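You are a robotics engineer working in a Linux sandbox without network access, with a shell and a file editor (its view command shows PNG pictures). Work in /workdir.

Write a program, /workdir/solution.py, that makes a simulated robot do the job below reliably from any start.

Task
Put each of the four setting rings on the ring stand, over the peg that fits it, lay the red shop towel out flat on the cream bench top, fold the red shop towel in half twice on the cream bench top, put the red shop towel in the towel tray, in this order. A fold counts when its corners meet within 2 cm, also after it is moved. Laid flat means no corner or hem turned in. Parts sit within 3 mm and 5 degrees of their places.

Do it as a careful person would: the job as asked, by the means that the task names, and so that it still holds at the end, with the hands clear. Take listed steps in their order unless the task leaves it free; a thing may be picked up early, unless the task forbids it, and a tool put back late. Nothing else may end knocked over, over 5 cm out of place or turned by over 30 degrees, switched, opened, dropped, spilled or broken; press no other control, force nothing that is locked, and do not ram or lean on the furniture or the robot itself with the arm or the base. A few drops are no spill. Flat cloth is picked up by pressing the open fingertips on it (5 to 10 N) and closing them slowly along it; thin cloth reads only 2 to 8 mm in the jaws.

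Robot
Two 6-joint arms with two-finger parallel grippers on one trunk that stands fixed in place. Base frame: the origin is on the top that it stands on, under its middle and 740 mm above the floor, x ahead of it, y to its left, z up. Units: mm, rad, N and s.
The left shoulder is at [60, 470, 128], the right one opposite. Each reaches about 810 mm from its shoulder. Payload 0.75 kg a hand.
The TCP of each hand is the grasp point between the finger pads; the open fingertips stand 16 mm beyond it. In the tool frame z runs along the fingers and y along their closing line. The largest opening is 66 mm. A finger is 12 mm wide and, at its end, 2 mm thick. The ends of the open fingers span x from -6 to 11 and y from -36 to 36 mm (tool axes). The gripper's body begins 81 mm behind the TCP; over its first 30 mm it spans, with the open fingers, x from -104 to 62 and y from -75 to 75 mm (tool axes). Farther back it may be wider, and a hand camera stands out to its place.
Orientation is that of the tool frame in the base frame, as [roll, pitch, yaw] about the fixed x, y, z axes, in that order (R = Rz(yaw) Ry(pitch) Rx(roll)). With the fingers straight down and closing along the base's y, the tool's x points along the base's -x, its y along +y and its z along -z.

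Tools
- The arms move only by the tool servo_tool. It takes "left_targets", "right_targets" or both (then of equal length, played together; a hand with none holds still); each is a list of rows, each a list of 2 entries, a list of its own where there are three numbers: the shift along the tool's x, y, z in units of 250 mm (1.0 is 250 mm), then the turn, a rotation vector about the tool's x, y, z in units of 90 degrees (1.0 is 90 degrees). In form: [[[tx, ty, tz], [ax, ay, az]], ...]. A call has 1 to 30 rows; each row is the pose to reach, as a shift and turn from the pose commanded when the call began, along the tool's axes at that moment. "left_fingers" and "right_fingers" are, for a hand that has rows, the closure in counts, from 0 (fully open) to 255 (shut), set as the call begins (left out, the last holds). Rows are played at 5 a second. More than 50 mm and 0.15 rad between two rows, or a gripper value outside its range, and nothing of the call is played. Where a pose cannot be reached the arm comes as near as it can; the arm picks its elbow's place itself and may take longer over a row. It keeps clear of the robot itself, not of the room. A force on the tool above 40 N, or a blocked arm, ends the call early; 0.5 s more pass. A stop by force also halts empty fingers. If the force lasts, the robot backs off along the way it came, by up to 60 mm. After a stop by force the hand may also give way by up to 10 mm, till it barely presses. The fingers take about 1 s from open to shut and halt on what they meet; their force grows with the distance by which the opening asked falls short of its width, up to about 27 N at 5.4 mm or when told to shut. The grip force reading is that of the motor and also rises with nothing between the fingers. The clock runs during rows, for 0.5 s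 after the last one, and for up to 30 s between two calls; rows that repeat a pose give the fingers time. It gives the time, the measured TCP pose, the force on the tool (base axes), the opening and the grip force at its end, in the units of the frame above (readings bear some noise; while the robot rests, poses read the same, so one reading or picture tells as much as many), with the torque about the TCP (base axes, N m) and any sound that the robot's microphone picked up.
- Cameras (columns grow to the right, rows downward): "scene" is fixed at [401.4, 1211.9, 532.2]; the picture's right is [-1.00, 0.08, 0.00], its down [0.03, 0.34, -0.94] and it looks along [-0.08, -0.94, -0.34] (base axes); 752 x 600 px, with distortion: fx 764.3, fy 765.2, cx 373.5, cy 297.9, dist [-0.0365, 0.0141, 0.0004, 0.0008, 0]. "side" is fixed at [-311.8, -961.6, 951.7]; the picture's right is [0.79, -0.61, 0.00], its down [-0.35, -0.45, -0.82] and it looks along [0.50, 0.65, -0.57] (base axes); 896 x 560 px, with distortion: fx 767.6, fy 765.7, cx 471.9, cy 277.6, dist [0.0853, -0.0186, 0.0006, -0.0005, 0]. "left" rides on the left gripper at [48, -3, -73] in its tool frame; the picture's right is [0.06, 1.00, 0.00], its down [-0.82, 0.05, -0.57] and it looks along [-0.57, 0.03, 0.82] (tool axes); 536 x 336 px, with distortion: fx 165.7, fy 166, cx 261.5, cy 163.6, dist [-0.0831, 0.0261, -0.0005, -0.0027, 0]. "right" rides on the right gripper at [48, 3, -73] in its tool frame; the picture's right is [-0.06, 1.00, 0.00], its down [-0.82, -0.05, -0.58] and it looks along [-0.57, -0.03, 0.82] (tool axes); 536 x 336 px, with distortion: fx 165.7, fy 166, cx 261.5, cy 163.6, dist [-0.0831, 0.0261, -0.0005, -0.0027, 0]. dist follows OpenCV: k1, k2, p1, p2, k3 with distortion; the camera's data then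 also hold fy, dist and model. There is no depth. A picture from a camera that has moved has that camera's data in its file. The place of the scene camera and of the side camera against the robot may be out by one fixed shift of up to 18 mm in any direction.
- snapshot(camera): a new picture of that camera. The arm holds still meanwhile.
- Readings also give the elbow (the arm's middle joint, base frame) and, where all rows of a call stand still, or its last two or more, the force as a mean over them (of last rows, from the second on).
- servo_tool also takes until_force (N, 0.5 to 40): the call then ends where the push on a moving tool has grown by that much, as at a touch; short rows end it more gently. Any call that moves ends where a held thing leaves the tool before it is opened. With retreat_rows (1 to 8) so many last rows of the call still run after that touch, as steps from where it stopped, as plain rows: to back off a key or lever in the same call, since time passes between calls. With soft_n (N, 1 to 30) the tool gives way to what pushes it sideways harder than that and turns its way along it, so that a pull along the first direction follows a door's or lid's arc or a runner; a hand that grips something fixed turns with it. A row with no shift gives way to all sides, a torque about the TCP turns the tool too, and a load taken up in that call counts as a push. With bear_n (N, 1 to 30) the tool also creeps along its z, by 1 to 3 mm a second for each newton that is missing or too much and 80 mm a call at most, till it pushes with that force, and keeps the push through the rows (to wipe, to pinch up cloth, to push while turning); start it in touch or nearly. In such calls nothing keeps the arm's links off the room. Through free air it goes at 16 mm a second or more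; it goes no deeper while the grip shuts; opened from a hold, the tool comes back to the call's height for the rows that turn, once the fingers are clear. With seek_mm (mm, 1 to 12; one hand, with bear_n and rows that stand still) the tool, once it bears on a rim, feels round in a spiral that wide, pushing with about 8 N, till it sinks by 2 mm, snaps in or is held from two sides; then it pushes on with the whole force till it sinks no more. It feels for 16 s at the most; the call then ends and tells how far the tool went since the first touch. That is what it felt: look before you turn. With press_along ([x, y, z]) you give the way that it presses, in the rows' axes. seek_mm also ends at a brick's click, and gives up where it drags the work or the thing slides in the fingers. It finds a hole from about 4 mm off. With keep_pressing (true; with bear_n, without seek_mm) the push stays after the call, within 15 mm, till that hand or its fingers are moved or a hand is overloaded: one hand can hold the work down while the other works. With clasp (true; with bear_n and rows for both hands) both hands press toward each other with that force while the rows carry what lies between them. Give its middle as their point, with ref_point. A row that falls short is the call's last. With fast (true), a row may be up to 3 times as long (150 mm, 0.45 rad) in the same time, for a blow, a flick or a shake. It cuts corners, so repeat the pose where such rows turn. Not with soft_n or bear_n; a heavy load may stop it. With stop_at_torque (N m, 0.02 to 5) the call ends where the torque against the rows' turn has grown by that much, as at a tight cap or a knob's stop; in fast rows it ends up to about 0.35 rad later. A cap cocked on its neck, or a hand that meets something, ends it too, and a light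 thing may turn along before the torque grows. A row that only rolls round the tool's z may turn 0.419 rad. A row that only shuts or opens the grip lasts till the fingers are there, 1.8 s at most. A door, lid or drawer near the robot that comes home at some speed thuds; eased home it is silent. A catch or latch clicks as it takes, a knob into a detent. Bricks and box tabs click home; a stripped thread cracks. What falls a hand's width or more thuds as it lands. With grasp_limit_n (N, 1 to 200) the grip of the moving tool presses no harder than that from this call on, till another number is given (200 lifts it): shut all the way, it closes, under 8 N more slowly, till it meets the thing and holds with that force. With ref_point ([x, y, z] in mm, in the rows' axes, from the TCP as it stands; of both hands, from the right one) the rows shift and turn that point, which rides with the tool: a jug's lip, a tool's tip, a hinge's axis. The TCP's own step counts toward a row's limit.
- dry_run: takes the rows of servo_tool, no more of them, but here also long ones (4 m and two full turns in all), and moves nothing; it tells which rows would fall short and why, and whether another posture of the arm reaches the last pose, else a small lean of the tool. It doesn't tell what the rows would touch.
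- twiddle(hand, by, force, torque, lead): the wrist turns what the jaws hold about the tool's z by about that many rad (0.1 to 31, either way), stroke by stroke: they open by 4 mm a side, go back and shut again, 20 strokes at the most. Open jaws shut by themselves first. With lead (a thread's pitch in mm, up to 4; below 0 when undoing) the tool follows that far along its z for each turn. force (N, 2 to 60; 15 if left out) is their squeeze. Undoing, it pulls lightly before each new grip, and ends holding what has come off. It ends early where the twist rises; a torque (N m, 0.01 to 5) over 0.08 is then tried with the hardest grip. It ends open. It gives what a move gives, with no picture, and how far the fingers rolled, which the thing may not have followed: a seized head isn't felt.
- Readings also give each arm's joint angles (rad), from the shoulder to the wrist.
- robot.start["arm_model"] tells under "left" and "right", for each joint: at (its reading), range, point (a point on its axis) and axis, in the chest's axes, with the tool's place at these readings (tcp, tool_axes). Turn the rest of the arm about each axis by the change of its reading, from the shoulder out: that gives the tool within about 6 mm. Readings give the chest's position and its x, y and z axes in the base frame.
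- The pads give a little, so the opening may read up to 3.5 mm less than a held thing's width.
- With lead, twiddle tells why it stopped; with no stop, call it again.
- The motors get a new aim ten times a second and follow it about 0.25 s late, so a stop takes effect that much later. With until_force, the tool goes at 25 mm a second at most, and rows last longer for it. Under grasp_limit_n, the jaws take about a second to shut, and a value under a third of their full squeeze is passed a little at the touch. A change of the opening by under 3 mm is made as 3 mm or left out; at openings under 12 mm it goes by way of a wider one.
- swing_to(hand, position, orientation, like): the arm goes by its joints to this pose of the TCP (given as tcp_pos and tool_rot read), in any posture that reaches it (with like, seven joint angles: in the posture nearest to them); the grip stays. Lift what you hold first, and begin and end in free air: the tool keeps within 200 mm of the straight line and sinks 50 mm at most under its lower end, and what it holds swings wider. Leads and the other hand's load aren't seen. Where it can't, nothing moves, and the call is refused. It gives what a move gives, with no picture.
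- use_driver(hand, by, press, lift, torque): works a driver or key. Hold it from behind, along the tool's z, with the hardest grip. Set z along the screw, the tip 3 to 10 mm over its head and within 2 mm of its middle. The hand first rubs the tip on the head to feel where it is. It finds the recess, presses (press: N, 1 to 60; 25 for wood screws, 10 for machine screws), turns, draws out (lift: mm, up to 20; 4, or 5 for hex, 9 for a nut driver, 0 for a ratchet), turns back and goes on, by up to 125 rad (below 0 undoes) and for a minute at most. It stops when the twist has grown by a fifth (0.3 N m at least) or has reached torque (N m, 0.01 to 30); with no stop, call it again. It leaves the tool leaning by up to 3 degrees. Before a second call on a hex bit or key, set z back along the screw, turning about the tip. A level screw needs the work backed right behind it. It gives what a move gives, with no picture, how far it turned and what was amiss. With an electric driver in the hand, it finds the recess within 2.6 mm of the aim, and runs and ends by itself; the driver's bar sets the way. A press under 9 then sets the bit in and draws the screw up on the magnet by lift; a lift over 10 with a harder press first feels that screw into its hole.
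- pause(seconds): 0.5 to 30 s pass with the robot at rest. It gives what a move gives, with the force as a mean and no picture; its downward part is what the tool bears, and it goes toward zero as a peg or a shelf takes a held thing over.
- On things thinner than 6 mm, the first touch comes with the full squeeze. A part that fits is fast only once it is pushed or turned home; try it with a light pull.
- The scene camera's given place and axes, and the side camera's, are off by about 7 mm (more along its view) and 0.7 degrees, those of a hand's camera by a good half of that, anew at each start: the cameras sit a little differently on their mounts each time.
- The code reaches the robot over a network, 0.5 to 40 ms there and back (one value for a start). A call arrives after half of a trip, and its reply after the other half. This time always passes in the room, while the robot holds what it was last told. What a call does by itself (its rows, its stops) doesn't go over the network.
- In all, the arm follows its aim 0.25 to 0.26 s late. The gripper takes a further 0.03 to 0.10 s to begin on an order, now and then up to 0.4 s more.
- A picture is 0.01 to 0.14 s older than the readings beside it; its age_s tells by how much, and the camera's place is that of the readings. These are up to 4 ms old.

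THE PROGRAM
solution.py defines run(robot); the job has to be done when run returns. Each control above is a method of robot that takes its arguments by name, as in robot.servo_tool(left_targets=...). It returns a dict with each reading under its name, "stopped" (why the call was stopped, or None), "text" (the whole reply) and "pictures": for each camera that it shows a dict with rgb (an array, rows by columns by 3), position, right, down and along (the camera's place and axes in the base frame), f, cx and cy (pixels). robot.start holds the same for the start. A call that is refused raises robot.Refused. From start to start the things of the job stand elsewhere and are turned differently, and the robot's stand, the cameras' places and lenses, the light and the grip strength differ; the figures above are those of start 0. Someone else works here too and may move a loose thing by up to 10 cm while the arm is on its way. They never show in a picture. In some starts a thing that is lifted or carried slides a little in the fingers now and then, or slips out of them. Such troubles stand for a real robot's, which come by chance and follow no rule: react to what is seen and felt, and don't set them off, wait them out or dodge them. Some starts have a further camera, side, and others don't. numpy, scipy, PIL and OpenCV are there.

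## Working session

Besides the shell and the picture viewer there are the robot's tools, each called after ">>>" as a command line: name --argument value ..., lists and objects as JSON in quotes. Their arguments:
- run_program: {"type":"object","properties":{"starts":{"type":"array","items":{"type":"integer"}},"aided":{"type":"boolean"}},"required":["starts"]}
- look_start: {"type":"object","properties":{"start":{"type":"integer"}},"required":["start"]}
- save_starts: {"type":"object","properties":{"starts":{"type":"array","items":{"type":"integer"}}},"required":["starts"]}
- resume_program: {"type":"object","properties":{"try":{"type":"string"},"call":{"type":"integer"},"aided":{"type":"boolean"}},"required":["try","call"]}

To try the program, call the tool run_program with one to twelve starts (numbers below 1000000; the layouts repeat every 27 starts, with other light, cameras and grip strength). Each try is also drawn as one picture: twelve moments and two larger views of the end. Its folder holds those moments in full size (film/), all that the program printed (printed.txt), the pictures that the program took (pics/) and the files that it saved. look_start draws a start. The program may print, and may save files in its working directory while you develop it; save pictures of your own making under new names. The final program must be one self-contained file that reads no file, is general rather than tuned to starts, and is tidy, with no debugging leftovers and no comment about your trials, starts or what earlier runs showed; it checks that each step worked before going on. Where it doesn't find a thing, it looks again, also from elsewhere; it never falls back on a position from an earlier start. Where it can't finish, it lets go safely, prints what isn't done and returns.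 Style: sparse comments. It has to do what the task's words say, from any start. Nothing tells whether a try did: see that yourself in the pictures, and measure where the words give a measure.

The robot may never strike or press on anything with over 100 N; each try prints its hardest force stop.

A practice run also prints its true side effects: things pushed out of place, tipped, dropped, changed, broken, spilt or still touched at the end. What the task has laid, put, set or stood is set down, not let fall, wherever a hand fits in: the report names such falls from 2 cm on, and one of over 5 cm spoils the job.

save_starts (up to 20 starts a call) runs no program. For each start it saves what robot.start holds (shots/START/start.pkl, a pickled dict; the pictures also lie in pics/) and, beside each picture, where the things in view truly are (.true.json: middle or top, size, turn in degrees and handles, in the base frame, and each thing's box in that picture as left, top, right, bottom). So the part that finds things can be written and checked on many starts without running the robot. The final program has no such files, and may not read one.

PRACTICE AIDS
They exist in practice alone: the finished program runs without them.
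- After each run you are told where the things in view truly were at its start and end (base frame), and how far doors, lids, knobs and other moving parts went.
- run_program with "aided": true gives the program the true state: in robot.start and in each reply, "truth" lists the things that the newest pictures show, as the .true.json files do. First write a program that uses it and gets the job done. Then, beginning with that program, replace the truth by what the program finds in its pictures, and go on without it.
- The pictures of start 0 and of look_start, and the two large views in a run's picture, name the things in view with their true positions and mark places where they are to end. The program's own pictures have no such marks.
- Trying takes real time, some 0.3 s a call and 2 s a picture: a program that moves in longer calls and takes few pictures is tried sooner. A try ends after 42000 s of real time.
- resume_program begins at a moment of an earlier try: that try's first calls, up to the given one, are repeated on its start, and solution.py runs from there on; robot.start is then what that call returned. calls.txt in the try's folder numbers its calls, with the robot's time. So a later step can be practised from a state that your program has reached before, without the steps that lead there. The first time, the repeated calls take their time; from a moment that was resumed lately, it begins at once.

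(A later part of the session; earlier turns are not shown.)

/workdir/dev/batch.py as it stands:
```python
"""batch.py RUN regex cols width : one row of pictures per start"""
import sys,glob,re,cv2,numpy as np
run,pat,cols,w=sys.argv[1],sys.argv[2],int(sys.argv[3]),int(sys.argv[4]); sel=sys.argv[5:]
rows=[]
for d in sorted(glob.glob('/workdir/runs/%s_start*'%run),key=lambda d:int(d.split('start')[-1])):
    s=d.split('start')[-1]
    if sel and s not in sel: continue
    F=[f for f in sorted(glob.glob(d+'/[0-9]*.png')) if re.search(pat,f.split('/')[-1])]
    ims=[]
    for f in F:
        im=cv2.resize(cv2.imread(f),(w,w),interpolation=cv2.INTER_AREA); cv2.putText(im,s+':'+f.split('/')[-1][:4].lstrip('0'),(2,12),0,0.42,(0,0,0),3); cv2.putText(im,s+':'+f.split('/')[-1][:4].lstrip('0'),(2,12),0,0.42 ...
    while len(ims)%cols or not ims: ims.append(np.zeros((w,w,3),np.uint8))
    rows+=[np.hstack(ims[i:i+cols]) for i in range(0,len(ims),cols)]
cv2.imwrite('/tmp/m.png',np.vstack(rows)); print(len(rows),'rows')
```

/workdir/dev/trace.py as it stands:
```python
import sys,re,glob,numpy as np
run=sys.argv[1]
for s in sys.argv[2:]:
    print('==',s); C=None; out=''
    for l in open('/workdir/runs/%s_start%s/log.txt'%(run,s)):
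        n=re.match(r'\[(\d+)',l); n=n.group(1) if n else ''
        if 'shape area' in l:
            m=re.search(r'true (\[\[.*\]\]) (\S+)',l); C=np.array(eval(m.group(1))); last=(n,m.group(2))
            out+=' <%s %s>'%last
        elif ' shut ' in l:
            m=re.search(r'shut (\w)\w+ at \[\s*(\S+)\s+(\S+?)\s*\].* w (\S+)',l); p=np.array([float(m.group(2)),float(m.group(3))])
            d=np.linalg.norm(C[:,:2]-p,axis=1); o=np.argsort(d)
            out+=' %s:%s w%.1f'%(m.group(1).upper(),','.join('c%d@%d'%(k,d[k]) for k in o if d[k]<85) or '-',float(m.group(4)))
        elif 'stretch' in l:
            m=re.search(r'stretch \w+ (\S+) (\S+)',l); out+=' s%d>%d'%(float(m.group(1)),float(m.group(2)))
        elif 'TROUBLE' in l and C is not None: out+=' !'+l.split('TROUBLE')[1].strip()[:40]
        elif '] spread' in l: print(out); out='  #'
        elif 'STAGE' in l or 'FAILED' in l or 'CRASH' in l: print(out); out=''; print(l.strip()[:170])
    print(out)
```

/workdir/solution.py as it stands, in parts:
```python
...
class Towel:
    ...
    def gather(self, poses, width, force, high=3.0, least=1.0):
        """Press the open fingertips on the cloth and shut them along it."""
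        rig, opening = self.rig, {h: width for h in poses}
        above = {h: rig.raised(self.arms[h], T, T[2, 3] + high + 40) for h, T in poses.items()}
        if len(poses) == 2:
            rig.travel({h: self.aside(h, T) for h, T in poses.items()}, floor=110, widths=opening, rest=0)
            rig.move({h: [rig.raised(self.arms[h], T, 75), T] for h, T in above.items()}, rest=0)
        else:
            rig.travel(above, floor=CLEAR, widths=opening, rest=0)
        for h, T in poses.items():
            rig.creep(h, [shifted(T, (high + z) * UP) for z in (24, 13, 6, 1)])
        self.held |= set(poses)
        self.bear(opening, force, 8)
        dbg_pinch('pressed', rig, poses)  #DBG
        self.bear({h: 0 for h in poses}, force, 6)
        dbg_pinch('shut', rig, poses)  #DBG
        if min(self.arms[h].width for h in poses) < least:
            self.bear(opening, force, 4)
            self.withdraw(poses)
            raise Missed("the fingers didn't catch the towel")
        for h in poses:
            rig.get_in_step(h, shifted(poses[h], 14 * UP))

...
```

>>> run_program --starts '[0,1,2,5,12,13,14,15,16,18,19,22]' --aided true

```text
start 0: the program ran to its end; ended at 801 s after 492 calls; force stops 0; side effects: none; picture: runs/039_start0/film.png
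truly, at the start (base frame, mm): ring stand middle [487.0, 239.0, 21.0], turned 158.0 degrees; tiny setting ring middle [488.0, 97.0, 8.0], turned 14.0 degrees; small setting ring middle [294.0, -151.0, 8.0], turned 102.0 degrees; middle setting ring middle [648.0, -409.0, 8.0], turned -145.0 degrees; large setting ring middle [569.0, -43.0, 8.0], turned 83.0 degrees; red shop towel middle [337.0, 360.0, 19.0], its own corners [[314.0, 357.0, 1.0], [277.0, 303.0, 15.0], [287.0, 283.0, 11.0], [408.0, 411.0, 1.0]], 25% lying open; cream bench top top [335.0, 30.0, 0.0], turned -90.0 degrees; towel tray top [320.0, -320.0, 4.0], turned -90.0 degrees; towel tray middle [320.0, -320.0, 15.0], turned -90.0 degrees
truly, at the end (base frame, mm): ring stand middle [569.0, 288.0, 21.0], turned 158.0 degrees; tiny setting ring middle [654.0, 253.0, 28.0], turned 19.0 degrees; small setting ring middle [606.0, 273.0, 28.0], turned 109.0 degrees; middle setting ring middle [553.0, 295.0, 28.0], turned -103.0 degrees; large setting ring middle [491.0, 319.0, 28.0], turned 135.0 degrees; red shop towel middle [260.0, 23.0, 4.0], its own corners [[403.0, -69.0, 4.0], [399.0, 175.0, 10.0], [110.0, 84.0, 1.0], [144.0, -71.0, 1.0]], 77% lying open; cream bench top top [335.0, 30.0, 0.0], turned -90.0 degrees; towel tray top [320.0, -320.0, 4.0], turned -90.0 degrees; towel tray middle [320.0, -320.0, 15.0], turned -90.0 degrees

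start 1: the program ran to its end; ended at 794 s after 475 calls; force stops 0; side effects: none; picture: runs/039_start1/film.png
truly, at the start (base frame, mm): ring stand middle [521.0, 296.0, 21.0], turned 118.0 degrees; tiny setting ring middle [547.0, -1.0, 8.0], turned -171.0 degrees; small setting ring middle [665.0, -152.0, 8.0], turned 128.0 degrees; middle setting ring middle [455.0, -119.0, 8.0], turned 163.0 degrees; large setting ring middle [490.0, 90.0, 8.0], turned -60.0 degrees; red shop towel middle [338.0, 380.0, 18.0], its own corners [[318.0, 374.0, 1.0], [287.0, 315.0, 20.0], [287.0, 292.0, 12.0], [400.0, 445.0, 1.0]], 24% lying open; cream bench top top [335.0, 30.0, 0.0], turned -90.0 degrees; towel tray top [320.0, -320.0, 4.0], turned -90.0 degrees; towel tray middle [320.0, -320.0, 15.0], turned -90.0 degrees
truly, at the end (base frame, mm): ring stand middle [555.0, 293.0, 21.0], turned 118.0 degrees; tiny setting ring middle [598.0, 212.0, 28.0], turned 176.0 degrees; small setting ring middle [574.0, 258.0, 28.0], turned 172.0 degrees; middle setting ring middle [547.0, 309.0, 28.0], turned -156.0 degrees; large setting ring middle [515.0, 367.0, 28.0], turned -61.0 degrees; red shop towel middle [260.0, 28.0, 2.0], its own corners [[108.0, 181.0, 7.0], [105.0, -124.0, 1.0], [415.0, -130.0, 4.0], [411.0, 171.0, 1.0]], 98% lying open; cream bench top top [335.0, 30.0, 0.0], turned -90.0 degrees; towel tray top [320.0, -320.0, 4.0], turned -90.0 degrees; towel tray middle [320.0, -320.0, 15.0], turned -90.0 degrees

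start 2: the program ran to its end; ended at 886 s after 547 calls; force stops 0; side effects: none; picture: runs/039_start2/film.png
truly, at the start (base frame, mm): ring stand middle [343.0, 215.0, 21.0], turned 80.0 degrees; tiny setting ring middle [316.0, -70.0, 8.0], turned 58.0 degrees; small setting ring middle [495.0, -452.0, 8.0], turned 78.0 degrees; middle setting ring middle [520.0, -140.0, 8.0], turned 68.0 degrees; large setting ring middle [466.0, 15.0, 8.0], turned 126.0 degrees; red shop towel middle [325.0, 430.0, 17.0], its own corners [[296.0, 432.0, 1.0], [257.0, 374.0, 25.0], [294.0, 389.0, 15.0], [389.0, 520.0, 1.0]], 29% lying open; cream bench top top [285.0, 80.0, 0.0], turned -90.0 degrees; towel tray top [270.0, -270.0, 4.0], turned -90.0 degrees; towel tray middle [270.0, -270.0, 15.0], turned -90.0 degrees
truly, at the end (base frame, mm): ring stand middle [594.0, 249.0, 21.0], turned 66.0 degrees; tiny setting ring middle [556.0, 165.0, 28.0], turned 36.0 degrees; small setting ring middle [578.0, 212.0, 28.0], turned 99.0 degrees; middle setting ring middle [602.0, 265.0, 28.0], turned 77.0 degrees; large setting ring middle [629.0, 325.0, 28.0], turned 100.0 degrees; red shop towel middle [302.0, 52.0, 2.0], its own corners [[145.0, 209.0, 1.0], [454.0, 203.0, 5.0], [457.0, -97.0, 1.0], [192.0, -27.0, 1.0]], 94% lying open; cream bench top top [285.0, 80.0, 0.0], turned -90.0 degrees; towel tray top [270.0, -270.0, 4.0], turned -90.0 degrees; towel tray middle [270.0, -270.0, 15.0], turned -90.0 degrees

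start 5: the program ran to its end; ended at 838 s after 499 calls; force stops 0; side effects: none; picture: runs/039_start5/film.png
truly, at the start (base frame, mm): ring stand middle [425.0, 207.0, 21.0], turned -159.0 degrees; tiny setting ring middle [403.0, 1.0, 8.0], turned -90.0 degrees; small setting ring middle [614.0, -466.0, 8.0], turned 121.0 degrees; middle setting ring middle [622.0, -362.0, 8.0], turned -3.0 degrees; large setting ring middle [412.0, -120.0, 8.0], turned 74.0 degrees; red shop towel middle [343.0, 358.0, 15.0], its own corners [[314.0, 357.0, 1.0], [281.0, 300.0, 24.0], [309.0, 297.0, 8.0], [411.0, 414.0, 1.0]], 30% lying open; cream bench top top [335.0, 30.0, 0.0], turned -90.0 degrees; towel tray top [320.0, -320.0, 4.0], turned -90.0 degrees; towel tray middle [320.0, -320.0, 15.0], turned -90.0 degrees
truly, at the end (base frame, mm): ring stand middle [584.0, 318.0, 21.0], turned -159.0 degrees; tiny setting ring middle [670.0, 351.0, 28.0], turned -44.0 degrees; small setting ring middle [622.0, 332.0, 28.0], turned -84.0 degrees; middle setting ring middle [568.0, 311.0, 28.0], turned 33.0 degrees; large setting ring middle [506.0, 287.0, 28.0], turned 131.0 degrees; red shop towel middle [314.0, 61.0, 3.0], its own corners [[182.0, 234.0, 1.0], [417.0, 149.0, 6.0], [458.0, -102.0, 1.0], [148.0, -78.0, 4.0]], 91% lying open; cream bench top top [335.0, 30.0, 0.0], turned -90.0 degrees; towel tray top [320.0, -320.0, 4.0], turned -90.0 degrees; towel tray middle [320.0, -320.0, 15.0], turned -90.0 degrees

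start 12: the program ran to its end; ended at 786 s after 473 calls; force stops 0; side effects: none; picture: runs/039_start12/film.png
truly, at the start (base frame, mm): ring stand middle [356.0, 209.0, 21.0], turned 67.0 degrees; tiny setting ring middle [425.0, -413.0, 8.0], turned 143.0 degrees; small setting ring middle [492.0, -37.0, 8.0], turned -123.0 degrees; middle setting ring middle [448.0, -207.0, 8.0], turned 24.0 degrees; large setting ring middle [394.0, -54.0, 8.0], turned -136.0 degrees; red shop towel middle [308.0, 477.0, 17.0], its own corners [[281.0, 460.0, 1.0], [249.0, 410.0, 25.0], [272.0, 445.0, 25.0], [355.0, 577.0, 1.0]], 26% lying open; cream bench top top [285.0, 80.0, 0.0], turned -90.0 degrees; towel tray top [270.0, -270.0, 4.0], turned -90.0 degrees; towel tray middle [270.0, -270.0, 15.0], turned -90.0 degrees
truly, at the end (base frame, mm): ring stand middle [477.0, 396.0, 21.0], turned 68.0 degrees; tiny setting ring middle [443.0, 311.0, 28.0], turned -169.0 degrees; small setting ring middle [462.0, 359.0, 28.0], turned -136.0 degrees; middle setting ring middle [484.0, 413.0, 28.0], turned 62.0 degrees; large setting ring middle [509.0, 474.0, 28.0], turned -164.0 degrees; red shop towel middle [302.0, 33.0, 3.0], its own corners [[448.0, 161.0, 1.0], [180.0, 121.0, 1.0], [148.0, -126.0, 4.0], [426.0, -54.0, 11.0]], 92% lying open; cream bench top top [285.0, 80.0, 0.0], turned -90.0 degrees; towel tray top [270.0, -270.0, 4.0], turned -90.0 degrees; towel tray middle [270.0, -270.0, 15.0], turned -90.0 degrees

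start 13: the program ran to its end; ended at 821 s after 501 calls; force stops 0; side effects: none; picture: runs/039_start13/film.png
truly, at the start (base frame, mm): ring stand middle [579.0, 304.0, 21.0], turned -146.0 degrees; tiny setting ring middle [404.0, -546.0, 8.0], turned -106.0 degrees; small setting ring middle [540.0, -369.0, 8.0], turned -37.0 degrees; middle setting ring middle [526.0, -223.0, 8.0], turned -151.0 degrees; large setting ring middle [652.0, -296.0, 8.0], turned -109.0 degrees; red shop towel middle [265.0, 337.0, 17.0], its own corners [[238.0, 333.0, 1.0], [201.0, 272.0, 7.0], [188.0, 291.0, 29.0], [381.0, 425.0, 1.0]], 24% lying open; cream bench top top [335.0, 30.0, 0.0], turned -90.0 degrees; towel tray top [320.0, -320.0, 4.0], turned -90.0 degrees; towel tray middle [320.0, -320.0, 15.0], turned -90.0 degrees
truly, at the end (base frame, mm): ring stand middle [585.0, 350.0, 21.0], turned -148.0 degrees; tiny setting ring middle [663.0, 399.0, 28.0], turned -24.0 degrees; small setting ring middle [619.0, 371.0, 28.0], turned 110.0 degrees; middle setting ring middle [569.0, 341.0, 28.0], turned -40.0 degrees; large setting ring middle [513.0, 306.0, 28.0], turned -32.0 degrees; red shop towel middle [316.0, 46.0, 5.0], its own corners [[465.0, -22.0, 2.0], [206.0, -41.0, 11.0], [221.0, 189.0, 1.0], [452.0, 172.0, 1.0]], 75% lying open; cream bench top top [335.0, 30.0, 0.0], turned -90.0 degrees; towel tray top [320.0, -320.0, 4.0], turned -90.0 degrees; towel tray middle [320.0, -320.0, 15.0], turned -90.0 degrees

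start 14: the program ran to its end; ended at 722 s after 445 calls; force stops 0; side effects: none; picture: runs/039_start14/film.png
truly, at the start (base frame, mm): ring stand middle [573.0, 317.0, 21.0], turned -172.0 degrees; tiny setting ring middle [362.0, -146.0, 8.0], turned 79.0 degrees; small setting ring middle [640.0, -104.0, 8.0], turned 159.0 degrees; middle setting ring middle [424.0, -32.0, 8.0], turned -3.0 degrees; large setting ring middle [457.0, 54.0, 8.0], turned -129.0 degrees; red shop towel middle [324.0, 411.0, 18.0], its own corners [[305.0, 405.0, 1.0], [264.0, 354.0, 17.0], [282.0, 340.0, 18.0], [361.0, 525.0, 1.0]], 25% lying open; cream bench top top [335.0, 30.0, 0.0], turned -90.0 degrees; towel tray top [320.0, -320.0, 4.0], turned -90.0 degrees; towel tray middle [320.0, -320.0, 15.0], turned -90.0 degrees
truly, at the end (base frame, mm): ring stand middle [578.0, 317.0, 21.0], turned -172.0 degrees; tiny setting ring middle [669.0, 329.0, 28.0], turned 143.0 degrees; small setting ring middle [618.0, 322.0, 28.0], turned -133.0 degrees; middle setting ring middle [560.0, 314.0, 28.0], turned 69.0 degrees; large setting ring middle [495.0, 304.0, 28.0], turned -90.0 degrees; red shop towel middle [193.0, 29.0, 7.0], its own corners [[270.0, 5.0, 1.0], [240.0, -117.0, 4.0], [362.0, 64.0, 6.0], [201.0, 130.0, 2.0]], 51% lying open; cream bench top top [335.0, 30.0, 0.0], turned -90.0 degrees; towel tray top [320.0, -320.0, 4.0], turned -90.0 degrees; towel tray middle [320.0, -320.0, 15.0], turned -90.0 degrees

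start 15: the program ran to its end; ended at 707 s after 434 calls; force stops 0; side effects: none; picture: runs/039_start15/film.png
truly, at the start (base frame, mm): ring stand middle [294.0, 37.0, 21.0], turned 118.0 degrees; tiny setting ring middle [432.0, 148.0, 8.0], turned 42.0 degrees; small setting ring middle [487.0, -57.0, 8.0], turned 115.0 degrees; middle setting ring middle [557.0, -210.0, 8.0], turned -77.0 degrees; large setting ring middle [508.0, -344.0, 8.0], turned -176.0 degrees; red shop towel middle [280.0, 382.0, 17.0], its own corners [[258.0, 382.0, 1.0], [204.0, 349.0, 18.0], [221.0, 331.0, 17.0], [372.0, 470.0, 1.0]], 27% lying open; cream bench top top [335.0, 30.0, 0.0], turned -90.0 degrees; towel tray top [320.0, -320.0, 4.0], turned -90.0 degrees; towel tray middle [320.0, -320.0, 15.0], turned -90.0 degrees
truly, at the end (base frame, mm): ring stand middle [585.0, 239.0, 21.0], turned 93.0 degrees; tiny setting ring middle [589.0, 147.0, 28.0], turned -5.0 degrees; small setting ring middle [587.0, 199.0, 28.0], turned 159.0 degrees; middle setting ring middle [584.0, 257.0, 28.0], turned -150.0 degrees; large setting ring middle [580.0, 323.0, 28.0], turned -132.0 degrees; red shop towel middle [206.0, 25.0, 4.0], its own corners [[184.0, 144.0, 1.0], [169.0, -116.0, 1.0], [315.0, -148.0, 1.0], [355.0, 161.0, 1.0]], 73% lying open; cream bench top top [335.0, 30.0, 0.0], turned -90.0 degrees; towel tray top [320.0, -320.0, 4.0], turned -90.0 degrees; towel tray middle [320.0, -320.0, 15.0], turned -90.0 degrees

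start 16: the program ran to its end; ended at 786 s after 463 calls; force stops 0; side effects: none; picture: runs/039_start16/film.png
truly, at the start (base frame, mm): ring stand middle [538.0, 333.0, 21.0], turned 70.0 degrees; tiny setting ring middle [508.0, -317.0, 8.0], turned 37.0 degrees; small setting ring middle [585.0, -272.0, 8.0], turned 72.0 degrees; middle setting ring middle [445.0, -54.0, 8.0], turned -118.0 degrees; large setting ring middle [519.0, 147.0, 8.0], turned 161.0 degrees; red shop towel middle [343.0, 358.0, 15.0], its own corners [[314.0, 357.0, 1.0], [281.0, 300.0, 24.0], [309.0, 297.0, 8.0], [411.0, 414.0, 1.0]], 30% lying open; cream bench top top [335.0, 30.0, 0.0], turned -90.0 degrees; towel tray top [320.0, -320.0, 4.0], turned -90.0 degrees; towel tray middle [320.0, -320.0, 15.0], turned -90.0 degrees
truly, at the end (base frame, mm): ring stand middle [577.0, 381.0, 21.0], turned 69.0 degrees; tiny setting ring middle [543.0, 295.0, 28.0], turned 110.0 degrees; small setting ring middle [563.0, 344.0, 28.0], turned 76.0 degrees; middle setting ring middle [584.0, 398.0, 28.0], turned 10.0 degrees; large setting ring middle [608.0, 459.0, 28.0], turned -90.0 degrees; red shop towel middle [268.0, 132.0, 10.0], its own corners [[233.0, -29.0, 7.0], [399.0, 196.0, 12.0], [351.0, 141.0, 1.0], [157.0, 114.0, 2.0]], 46% lying open; cream bench top top [335.0, 30.0, 0.0], turned -90.0 degrees; towel tray top [320.0, -320.0, 4.0], turned -90.0 degrees; towel tray middle [320.0, -320.0, 15.0], turned -90.0 degrees

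start 18: the program ran to its end; ended at 745 s after 462 calls; force stops 0; side effects: none; picture: runs/039_start18/film.png
truly, at the start (base frame, mm): ring stand middle [573.0, 352.0, 21.0], turned 25.0 degrees; tiny setting ring middle [565.0, -458.0, 8.0], turned 111.0 degrees; small setting ring middle [625.0, -298.0, 8.0], turned -117.0 degrees; middle setting ring middle [292.0, -130.0, 8.0], turned 80.0 degrees; large setting ring middle [575.0, 195.0, 8.0], turned 143.0 degrees; red shop towel middle [279.0, 414.0, 19.0], its own corners [[271.0, 399.0, 1.0], [239.0, 345.0, 12.0], [203.0, 372.0, 10.0], [316.0, 544.0, 1.0]], 22% lying open; cream bench top top [335.0, 30.0, 0.0], turned -90.0 degrees; towel tray top [320.0, -320.0, 4.0], turned -90.0 degrees; towel tray middle [320.0, -320.0, 15.0], turned -90.0 degrees
truly, at the end (base frame, mm): ring stand middle [577.0, 351.0, 21.0], turned 25.0 degrees; tiny setting ring middle [494.0, 312.0, 28.0], turned -145.0 degrees; small setting ring middle [540.0, 334.0, 28.0], turned -30.0 degrees; middle setting ring middle [593.0, 359.0, 28.0], turned 143.0 degrees; large setting ring middle [653.0, 387.0, 28.0], turned -153.0 degrees; red shop towel middle [319.0, -337.0, 9.0], its own corners [[230.0, -276.0, 6.0], [244.0, -273.0, 5.0], [257.0, -249.0, 7.0], [259.0, -248.0, 11.0]], 29% lying open; cream bench top top [335.0, 30.0, 0.0], turned -90.0 degrees; towel tray top [320.0, -320.0, 4.0], turned -90.0 degrees; towel tray middle [320.0, -320.0, 15.0], turned -90.0 degrees

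start 19: the program ran to its end; ended at 816 s after 493 calls; force stops 0; side effects: none; picture: runs/039_start19/film.png
truly, at the start (base frame, mm): ring stand middle [371.0, 213.0, 21.0], turned 6.0 degrees; tiny setting ring middle [543.0, 116.0, 8.0], turned -30.0 degrees; small setting ring middle [431.0, -515.0, 8.0], turned 133.0 degrees; middle setting ring middle [575.0, -254.0, 8.0], turned -36.0 degrees; large setting ring middle [575.0, -30.0, 8.0], turned 75.0 degrees; red shop towel middle [353.0, 409.0, 18.0], its own corners [[331.0, 401.0, 1.0], [292.0, 363.0, 20.0], [311.0, 360.0, 20.0], [396.0, 514.0, 1.0]], 24% lying open; cream bench top top [335.0, 30.0, 0.0], turned -90.0 degrees; towel tray top [320.0, -320.0, 4.0], turned -90.0 degrees; towel tray middle [320.0, -320.0, 15.0], turned -90.0 degrees
truly, at the end (base frame, mm): ring stand middle [567.0, 304.0, 21.0], turned 7.0 degrees; tiny setting ring middle [476.0, 293.0, 28.0], turned -21.0 degrees; small setting ring middle [527.0, 299.0, 28.0], turned -98.0 degrees; middle setting ring middle [586.0, 306.0, 28.0], turned 65.0 degrees; large setting ring middle [651.0, 313.0, 28.0], turned 139.0 degrees; red shop towel middle [437.0, 13.0, 9.0], its own corners [[461.0, 201.0, 5.0], [365.0, 37.0, 1.0], [414.0, -40.0, 22.0], [360.0, 7.0, 9.0]], 36% lying open; cream bench top top [335.0, 30.0, 0.0], turned -90.0 degrees; towel tray top [320.0, -320.0, 4.0], turned -90.0 degrees; towel tray middle [320.0, -320.0, 15.0], turned -90.0 degrees

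start 22: the program ran to its end; ended at 640 s after 400 calls; force stops 0; side effects: none; picture: runs/039_start22/film.png
truly, at the start (base frame, mm): ring stand middle [526.0, 300.0, 21.0], turned -2.0 degrees; tiny setting ring middle [491.0, -150.0, 8.0], turned 160.0 degrees; small setting ring middle [490.0, 10.0, 8.0], turned 19.0 degrees; middle setting ring middle [600.0, -405.0, 8.0], turned 69.0 degrees; large setting ring middle [342.0, -21.0, 8.0], turned -117.0 degrees; red shop towel middle [278.0, 352.0, 21.0], its own corners [[262.0, 347.0, 1.0], [256.0, 238.0, 1.0], [205.0, 307.0, 15.0], [350.0, 415.0, 1.0]], 22% lying open; cream bench top top [335.0, 30.0, 0.0], turned -90.0 degrees; towel tray top [320.0, -320.0, 4.0], turned -90.0 degrees; towel tray middle [320.0, -320.0, 15.0], turned -90.0 degrees
truly, at the end (base frame, mm): ring stand middle [527.0, 299.0, 21.0], turned -2.0 degrees; tiny setting ring middle [435.0, 302.0, 28.0], turned -114.0 degrees; small setting ring middle [487.0, 300.0, 28.0], turned 63.0 degrees; middle setting ring middle [545.0, 299.0, 28.0], turned 175.0 degrees; large setting ring middle [611.0, 296.0, 28.0], turned -74.0 degrees; red shop towel middle [331.0, -294.0, 21.0], its own corners [[268.0, -263.0, 12.0], [259.0, -264.0, 5.0], [383.0, -186.0, 17.0], [384.0, -167.0, 45.0]], 26% lying open; cream bench top top [335.0, 30.0, 0.0], turned -90.0 degrees; towel tray top [320.0, -320.0, 4.0], turned -90.0 degrees; towel tray middle [320.0, -320.0, 15.0], turned -90.0 degrees
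```

```bash
cd /workdir; python3 dev/trace.py 039 0 1 2 5 12 13 14 15 16 18 19 22 | cut -c1-200; grep -c STRAYED runs/039_*/log.txt | tr '\n' ' '; python3 dev/batch.py 039 'shape' 12 150
```

```text
== 0
 <291 0.30>
runs/039_start0/log.txt:4 runs/039_start1/log.txt:3 runs/039_start12/log.txt:4 runs/039_start13/log.txt:7 runs/039_start14/log.txt:2 runs/039_start15/log.txt:3 runs/039_start16/log.txt:3 runs/039_start18/log.txt:2 runs/039_start19/log.txt:8 runs/039_start2/log.txt:5 runs/039_start22/log.txt:4 runs/039_start5/log.txt:7 13 rowsTraceback (most recent call last):
  File "/workdir/dev/trace.py", line 15, in <module>
    m=re.search(r'stretch \w+ (\S+) (\S+)',l); out+=' s%d>%d'%(float(m.group(1)),float(m.group(2)))
                                                                     ^^^^^^^
AttributeError: 'NoneType' object has no attribute 'group'
```

View /tmp/m.png

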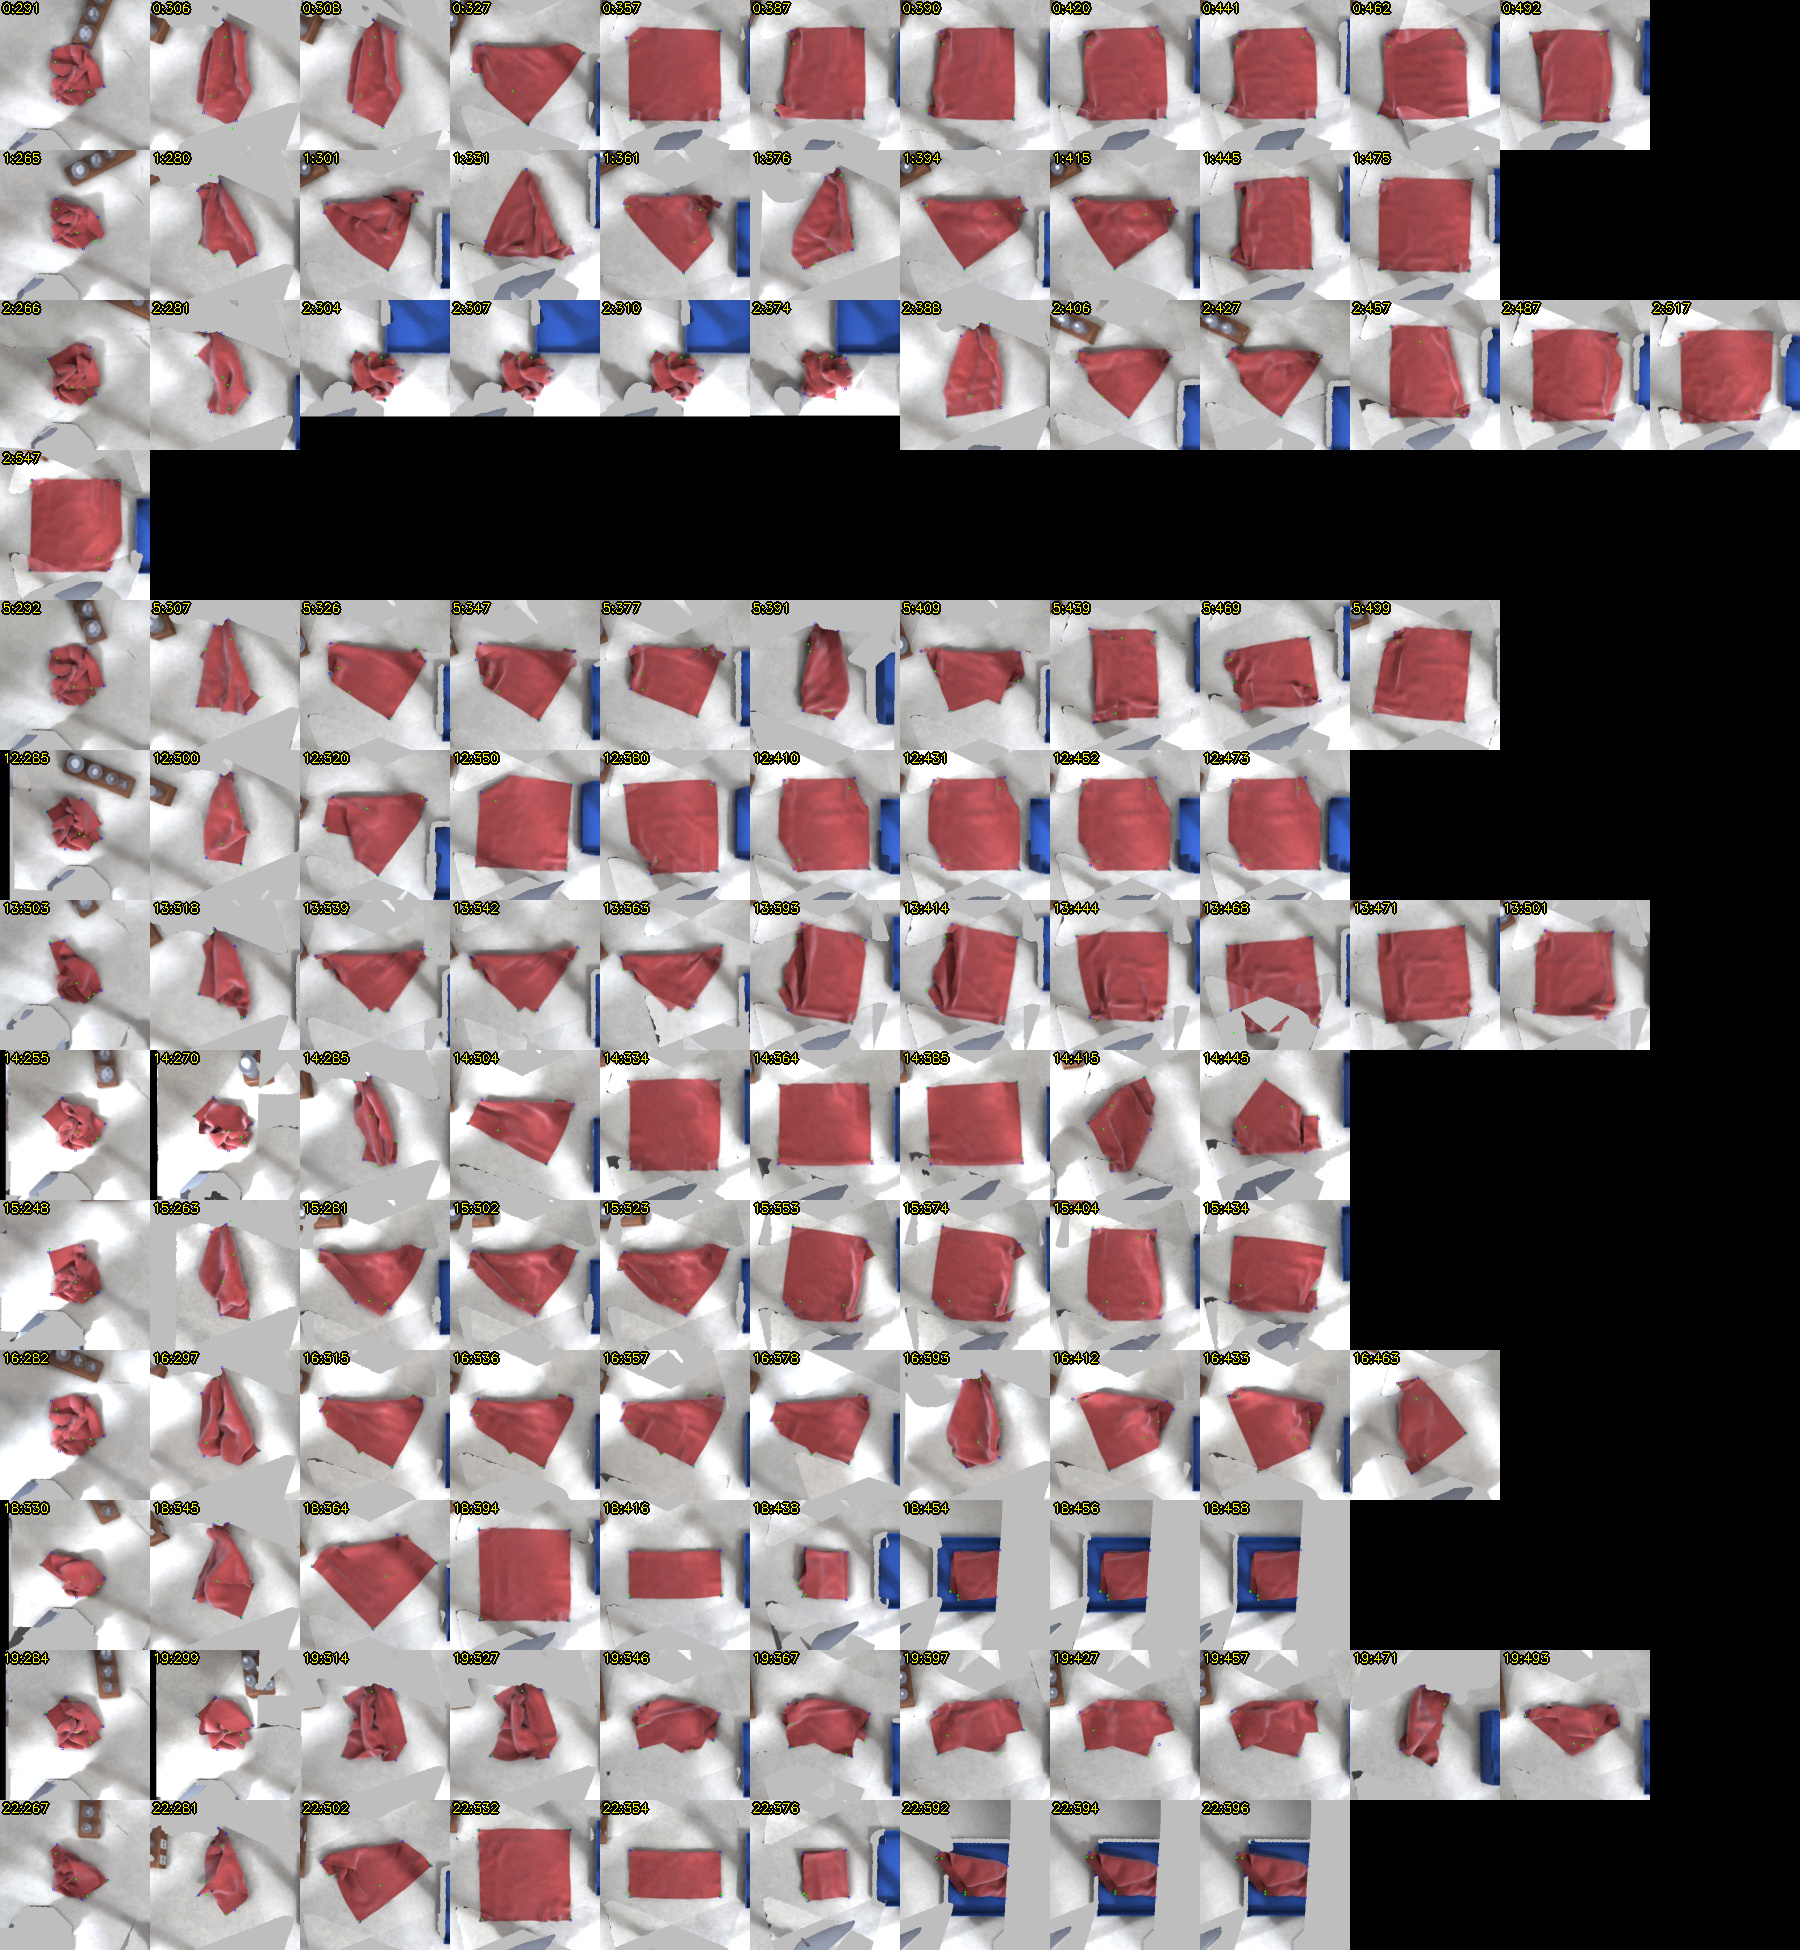

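```bash
cd /workdir && sed -i 's/stretch \\w+ /stretch \\S+ /' dev/trace.py; python3 dev/trace.py 039 0 1 2 5 12 13 14 15 16 18 19 22 | sed "s/the fingers didn't catch the towel/MISS/" | cut -c1-200; grep -h STRAYED runs/039_*/log.txt | cut -c1-150 | shuf -n 14 --random-source=solution.py
```

```text
== 0
 <291 0.30>
  # L:c3@57 w2.9 <306 0.47> <308 0.47> R:c1@55 w2.9 s299>321 <327 0.65>
  # L:c0@52 w2.4 R:c1@45 w5.8 <357 0.98>
  # L:c3@67 w3.1 R:c2@45 w2.4 <387 0.85> <390 0.85>
  # L:c1@49 w5.7 R:c2@53 w2.4 <420 0.87>
  # L:c0@51 w4.2 R:c3@21 w0.0 !MISS <441 0.87>
  # L:c2@49 w3.4 R:c3@61 w6.3 !no room to lift the towel <462 0.86>
  # L:c2@38 w2.7 R:c3@63 w2.9 <492 0.77>
[492 801s] FAILED the towel doesn't lie flat

== 1
 <265 0.24>
  # L:c3@29 w8.6 <280 0.39> R:c1@56,c0@63 w5.5 s236>257 s257>271 s271>289 s289>299 <301 0.50>
  # L:c0@54,c2@74 w3.5 R:c1@34 w9.0 <331 0.53>
  # L:c3@51 w3.9 R:- w6.2 <361 0.53>
  # L:c3@20 w5.5 <376 0.40> R:c1@21,c2@59 w5.1 s294>316 <394 0.51>
  # L:c3@30 w5.1 R:c0@51 w0.0 !MISS <415 0.52>
  # L:c3@36 w3.9 R:c0@54 w2.3 <445 0.76>
  # L:c0@51 w4.7 R:c1@49 w4.7 <475 0.98>
[475 794s] FAILED the towel doesn't lie flat

== 2
 <266 0.29>
  # L:c0@36,c2@66,c1@74 w3.1 <281 0.31> R:c3@34,c2@65 w3.6 s223>245 s245>266 s266>290 !stopped in row 4 (left hand): the held t <304 0.22> <307 0.22> <310 0.22> <374 0.22>
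  # L:c2@2,c3@40,c0@53 w3.7 <388 0.45> R:c1@51,c2@75 w3.7 s280>301 <406 0.47>
  # L:c2@43 w0.0 R:c1@35 w2.9 !MISS <427 0.45>
  # L:c2@41 w9.8 R:c1@33 w1.9 <457 0.73>
  # L:c3@49,c0@80 w7.2 R:c2@55 w3.0 <487 0.89>
  # L:c0@50 w4.8 R:c3@54 w4.1 <517 0.92>
  # L:c1@55 w6.3 R:c2@49 w3.1 <547 0.94>
[547 886s] FAILED the towel doesn't lie flat

== 5
 <292 0.30>
  # L:c3@38 w5.1 <307 0.42> R:c1@41 w2.7 s277>298 s298>319 <326 0.55>
  # L:c2@38,c3@53 w6.9 R:c0@31 w3.0 !no room to lift the towel <347 0.55>
  # L:c3@79 w8.7 R:c1@34 w8.4 <377 0.56>
  # R:c1@60 w3.3 <391 0.37> L:c3@23,c2@42 w6.0 s283>306 <409 0.51>
  # L:c3@50 w2.7 R:c2@25 w5.7 <439 0.67>
  # L:- w3.3 R:c3@57 w3.9 <469 0.63>
  # L:c1@46 w2.7 R:c2@56 w2.4 <499 0.91>
[499 838s] FAILED the towel doesn't lie flat

== 12
 <285 0.26>
  # L:c3@60 w1.8 <300 0.29> R:c1@53,c0@66 w4.3 s261>283 s283>305 <320 0.61>
  # L:c0@53 w2.9 R:c1@43 w2.7 <350 0.94>
  # L:c1@58 w3.9 R:c2@54 w2.9 <380 0.92>
  # L:c0@53 w2.7 R:c3@53 w4.8 <410 0.90>
  # L:c1@34 w0.1 R:c2@45 w2.4 !MISS <431 0.91>
  # L:c1@37 w0.0 R:c2@45 w3.1 !MISS <452 0.92>
  # L:c1@38 w0.0 R:c2@43 w2.9 !MISS <473 0.92>
[473 786s] FAILED the towel doesn't lie flat

== 13
 <303 0.24>
  # L:c3@49 w3.4 <318 0.35> R:c0@44,c1@50 w6.7 s250>271 s271>292 s292>312 <339 0.45> <342 0.45>
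  # L:c0@45,c2@80 w5.3 R:c1@47 w2.9 !no room to lift the towel <363 0.45>
  # L:c3@32 w6.7 R:c2@27,c0@70 w3.6 <393 0.77>
  # L:c2@48 w0.0 R:c1@44 w4.4 !MISS <414 0.79>
  # L:c2@47 w2.3 R:c1@55 w5.7 <444 0.88>
  # L:c3@50 w2.7 R:c0@52 w5.3 !stopped (right hand): the held thing lef <468 0.93> <471 0.93>
  # L:c3@54 w2.3 R:c0@52 w7.2 <501 0.75>
[501 821s] FAILED the towel doesn't lie flat

== 14
 <255 0.25>
  # L:c3@51 w0.0 !MISS <270 0.24>
  # L:c3@55 w3.4 <285 0.30> R:c0@51,c1@57 w3.1 s265>286 s286>305 <304 0.51>
  # L:c3@50,c2@55 w3.7 R:c0@50 w2.0 <334 0.97>
  # L:c2@44 w3.7 R:c1@49 w4.1 <364 0.89>
  # L:c3@51 w6.1 R:c0@43 w0.0 !MISS <385 0.88>
  # L:c3@53 w4.1 R:c0@47 w1.4 <415 0.46>
  # L:c3@83 w3.1 R:- w1.7 <445 0.51>
[445 722s] FAILED the towel doesn't lie flat

== 15
 <248 0.27>
  # L:c3@48 w2.7 <263 0.36> R:c1@46 w2.0 s280>301 <281 0.51>
  # L:c0@9,c2@65 w0.0 R:c1@53 w2.7 !MISS <302 0.54>
  # L:c3@46 w0.8 R:c2@25,c0@48 w5.9 !MISS <323 0.56>
  # L:c3@46 w4.3 R:c2@23,c0@46 w9.0 <353 0.79>
  # L:c2@45 w0.0 R:- w2.3 !MISS <374 0.80>
  # L:c2@43 w6.6 R:- w2.7 <404 0.74>
  # L:c0@50 w4.3 R:c1@47 w7.0 <434 0.73>
[434 707s] FAILED the towel doesn't lie flat

== 16
 <282 0.30>
  # L:c3@43 w5.2 <297 0.42> R:c1@40 w3.6 s282>304 <315 0.53>
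  # L:c3@69 w2.6 R:c0@45,c2@81 w0.0 !MISS <336 0.54>
  # L:c3@73 w4.2 R:c0@41 w4.2 !no room to lift the towel <357 0.53>
  # L:c0@38 w2.8 R:c1@67 w3.2 !no room to lift the towel <378 0.53>
  # L:c3@25 w6.0 <393 0.39> R:c2@62 w6.0 s273>294 s294>310 <412 0.56>
  # L:c3@30 w2.8 R:c0@46 w0.0 !MISS <433 0.59>
  # L:c3@39 w2.8 R:c0@50 w1.6 <463 0.46>
[463 786s] FAILED the towel doesn't lie flat

== 18
 <330 0.22>
  # L:c3@46 w3.0 <345 0.41> R:c1@47 w5.5 s263>284 s284>307 <364 0.75>
  # L:c0@48 w4.4 R:c1@54 w7.0 <394 0.98>
  #
[394 616s] STAGE flat [[112, 185, 4], [108, -117, 1], [421, -122, 1], [421, 191, 1]] nearest [302. 302. 313. 309.] max3 439 max2 439 open 0.98
 L:- w3.0 R:- w2.2 <416 0.51>
[416 656s] STAGE fold1 [[227, 187, 5], [235, -129, 3], [238, -127, 1], [234, 189, 1]] nearest [8. 4. 4. 8.] max3 318 max2 318 open 0.51
 L:- w4.1 R:- w3.0 <438 0.28>
[438 698s] STAGE fold2 [[231, 53, 2], [237, 47, 1], [259, 70, 4], [277, 76, 15]] nearest [ 9.  9. 22. 22.] max3 53 max2 51 open 0.28
 R:- w6.7 <454 0.29> <456 0.29> <458 0.29>
[458 737s] STAGE tray [[230, -276, 6], [244, -273, 5], [257, -249, 7], [259, -248, 11]] nearest [14. 14.  5.  5.] max3 41 max2 40 open 0.29

== 19
 <284 0.24>
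  # L:c3@45 w0.0 !MISS <299 0.25>
  # L:c0@43,c1@45,c2@54 w4.8 <314 0.45> R:c3@17 w0.0 <327 0.45> R:c3@82 w2.0 s218>235 s235>244 <346 0.41>
  # L:c1@22,c0@62 w4.5 R:c3@17,c2@64 w0.0 !MISS <367 0.44>
  # L:- w2.5 R:- w4.1 <397 0.46>
  # L:- w6.6 R:- w4.3 <427 0.46>
  # L:- w2.9 R:- w4.8 <457 0.43>
  # R:- w1.7 <471 0.30> L:c0@43 w3.4 s219>241 s241>263 s263>284 s284>303 <493 0.36>
[493 816s] FAILED the towel doesn't lie flat

== 22
 <267 0.22>
  # L:c3@38 w4.0 <281 0.29> R:c1@51 w3.2 s237>257 s257>278 s278>297 s297>314 <302 0.58>
  # L:c0@48 w4.2 R:c1@51 w2.9 <332 0.96>
  #
[332 515s] STAGE flat [[110, 183, 6], [115, -116, 6], [422, -113, 5], [414, 198, 1]] nearest [299. 299. 307. 304.] max3 434 max2 434 open 0.96
 L:- w4.5 R:- w3.2 <354 0.50>
[354 555s] STAGE fold1 [[227, 190, 7], [231, -122, 9], [234, -121, 1], [239, 193, 5]] nearest [13.  9.  9. 13.] max3 315 max2 315 open 0.50
 L:- w4.0 R:- w10.0 <376 0.27>
[376 593s] STAGE fold2 [[209, 30, 8], [222, 35, 1], [226, 45, 4], [231, 43, 14]] nearest [16. 11. 11. 11.] max3 26 max2 26 open 0.27
 R:- w10.9 <392 0.26> <394 0.26> <396 0.26>
[396 632s] STAGE tray [[268, -263, 12], [259, -264, 5], [383, -186, 17], [384, -167, 45]] nearest [11. 11. 34. 34.] max3 163 max2 158 open 0.26

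[446 743s] STRAYED right [ 5. 67. -2. -4. -0.  8.] q [ 1.25 -0.01  2.03 -0.05  1.15  1.19] F [ 0.9  4.8 -0.6]
[494 812s] STRAYED left [-0. 80. 12. -1. -1. -4.] q [ 0.74  0.66  1.2  -0.06  1.28  0.71] F [-0.6  0.7 -3.1]
[451 712s] STRAYED right [ 6. 61. -6.  1.  0. 11.] q [1.39 0.06 1.92 0.02 1.19 1.41] F [ 1.5  5.1 -0.3]
[162 245s] STRAYED right [ -2.  53.  46.   2. -24.   1.] q [1.03 0.75 0.81 0.08 1.61 0.05] F [-0.6 -2.  -2.5]
[114 157s] STRAYED left [  2.  67.   1.  -4. -10.   1.] q [ 0.37  0.29  1.68 -0.02  0.93  0.26] F [ 5.65 -2.54 -2.1 ]
[194 299s] STRAYED left [-0. 80. -9. -4. 12. -1.] q [1.05 0.97 0.68 0.03 1.31 0.03] F [ 0.  -0.3 -2.7]
[408 674s] STRAYED right [  3.  79.  26.  -5.   5. -10.] q [1.07 0.88 0.84 0.24 1.33 1.95] F [-0.5 -0.5 -3.2]
[422 671s] STRAYED right [ -1.   8.  47.  -1. -23.  -2.] q [ 0.71  0.55  1.09 -0.05  1.51  0.72] F [-0.1 -0.2 -2.8]
[425 708s] STRAYED left [ 5. 60.  2. -7. -2.  9.] q [ 1.22 -0.07  2.1  -0.04  1.14  1.24] F [ 0.7 -4.  -0.9]
[87 123s] STRAYED left [-1. 75. 23.  1. -2. 12.] q [ 0.31  0.7   1.19 -0.32  0.79  0.51] F [ 0.1  0.7 -3.2]
[495 813s] STRAYED right [ 3. 76.  0. -4. -2.  0.] q [0.67 0.56 1.2  0.08 1.38 0.73] F [6.8 5.1 0.7]
[466 778s] STRAYED right [ -1.  65.  26.  -0. -12.  -3.] q [ 1.33  0.3   1.79 -0.05  1.07  1.26] F [ 0.2 -0.3 -2.7]
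[184 282s] STRAYED left [  1.  64.  47.   4. -29.  -3.] q [ 0.36  0.72  0.88 -0.05  1.55  0.53] F [-2.   0.6 -3.3]
[111 150s] STRAYED left [  4.  10.  49.   1. -21.   2.] q [0.8  0.93 0.79 0.05 1.17 0.04] F [-3.1  3.2  2. ]
```

```bash
cd /workdir && python3 dev/batch.py 039 '0(32[07]|3[3-9].|4[01].)_' 7 260 0 12 14; grep -h "hang3\|  hem \|hoist" runs/039_start12/log.txt | cut -c1-160 | head -20
```

```text
3 rows
[294 444s]   hoist -0.79 [0.34]
[308 479s]   hoist 1.44 [0.   0.55]
[320 506s]   hem [217.27  36.73] length 305.98 bow 17.50 out [-0.55 -0.84] 267.16 True
[334 533s]   hoist -0.99 [0. 0.]
[336 539s]   hang3 [[465, 133, 294], [456, -65, 303], [463, -112, 94], [474, 168, 71]]
[350 563s]   hem [  99.  -101.5] length 287.62 bow 3.92 out [-0.06 -1.  ] 273.04 True
[364 591s]   hoist -1.49 [0.   0.55]
[366 598s]   hang3 [[508, 183, 72], [466, 123, 298], [460, -12, 309], [476, -52, 64]]
[380 622s]   hem [418.5 -64. ] length 290.30 bow 4.46 out [1.   0.06] 301.90 True
[394 648s]   hoist -0.03 [0. 0.]
[396 655s]   hang3 [[101, 148, 299], [60, 174, 72], [27, -101, 63], [79, -20, 296]]
[410 680s]   hem [147.  129.5] length 244.87 bow 3.26 out [-1.   -0.06] 260.05 True
[431 715s]   hem [151.5 131. ] length 246.33 bow 1.72 out [-1.   -0.01] 266.18 True
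[452 750s]   hem [150.  126.5] length 246.34 bow 2.31 out [-1.   -0.01] 264.41 True
```

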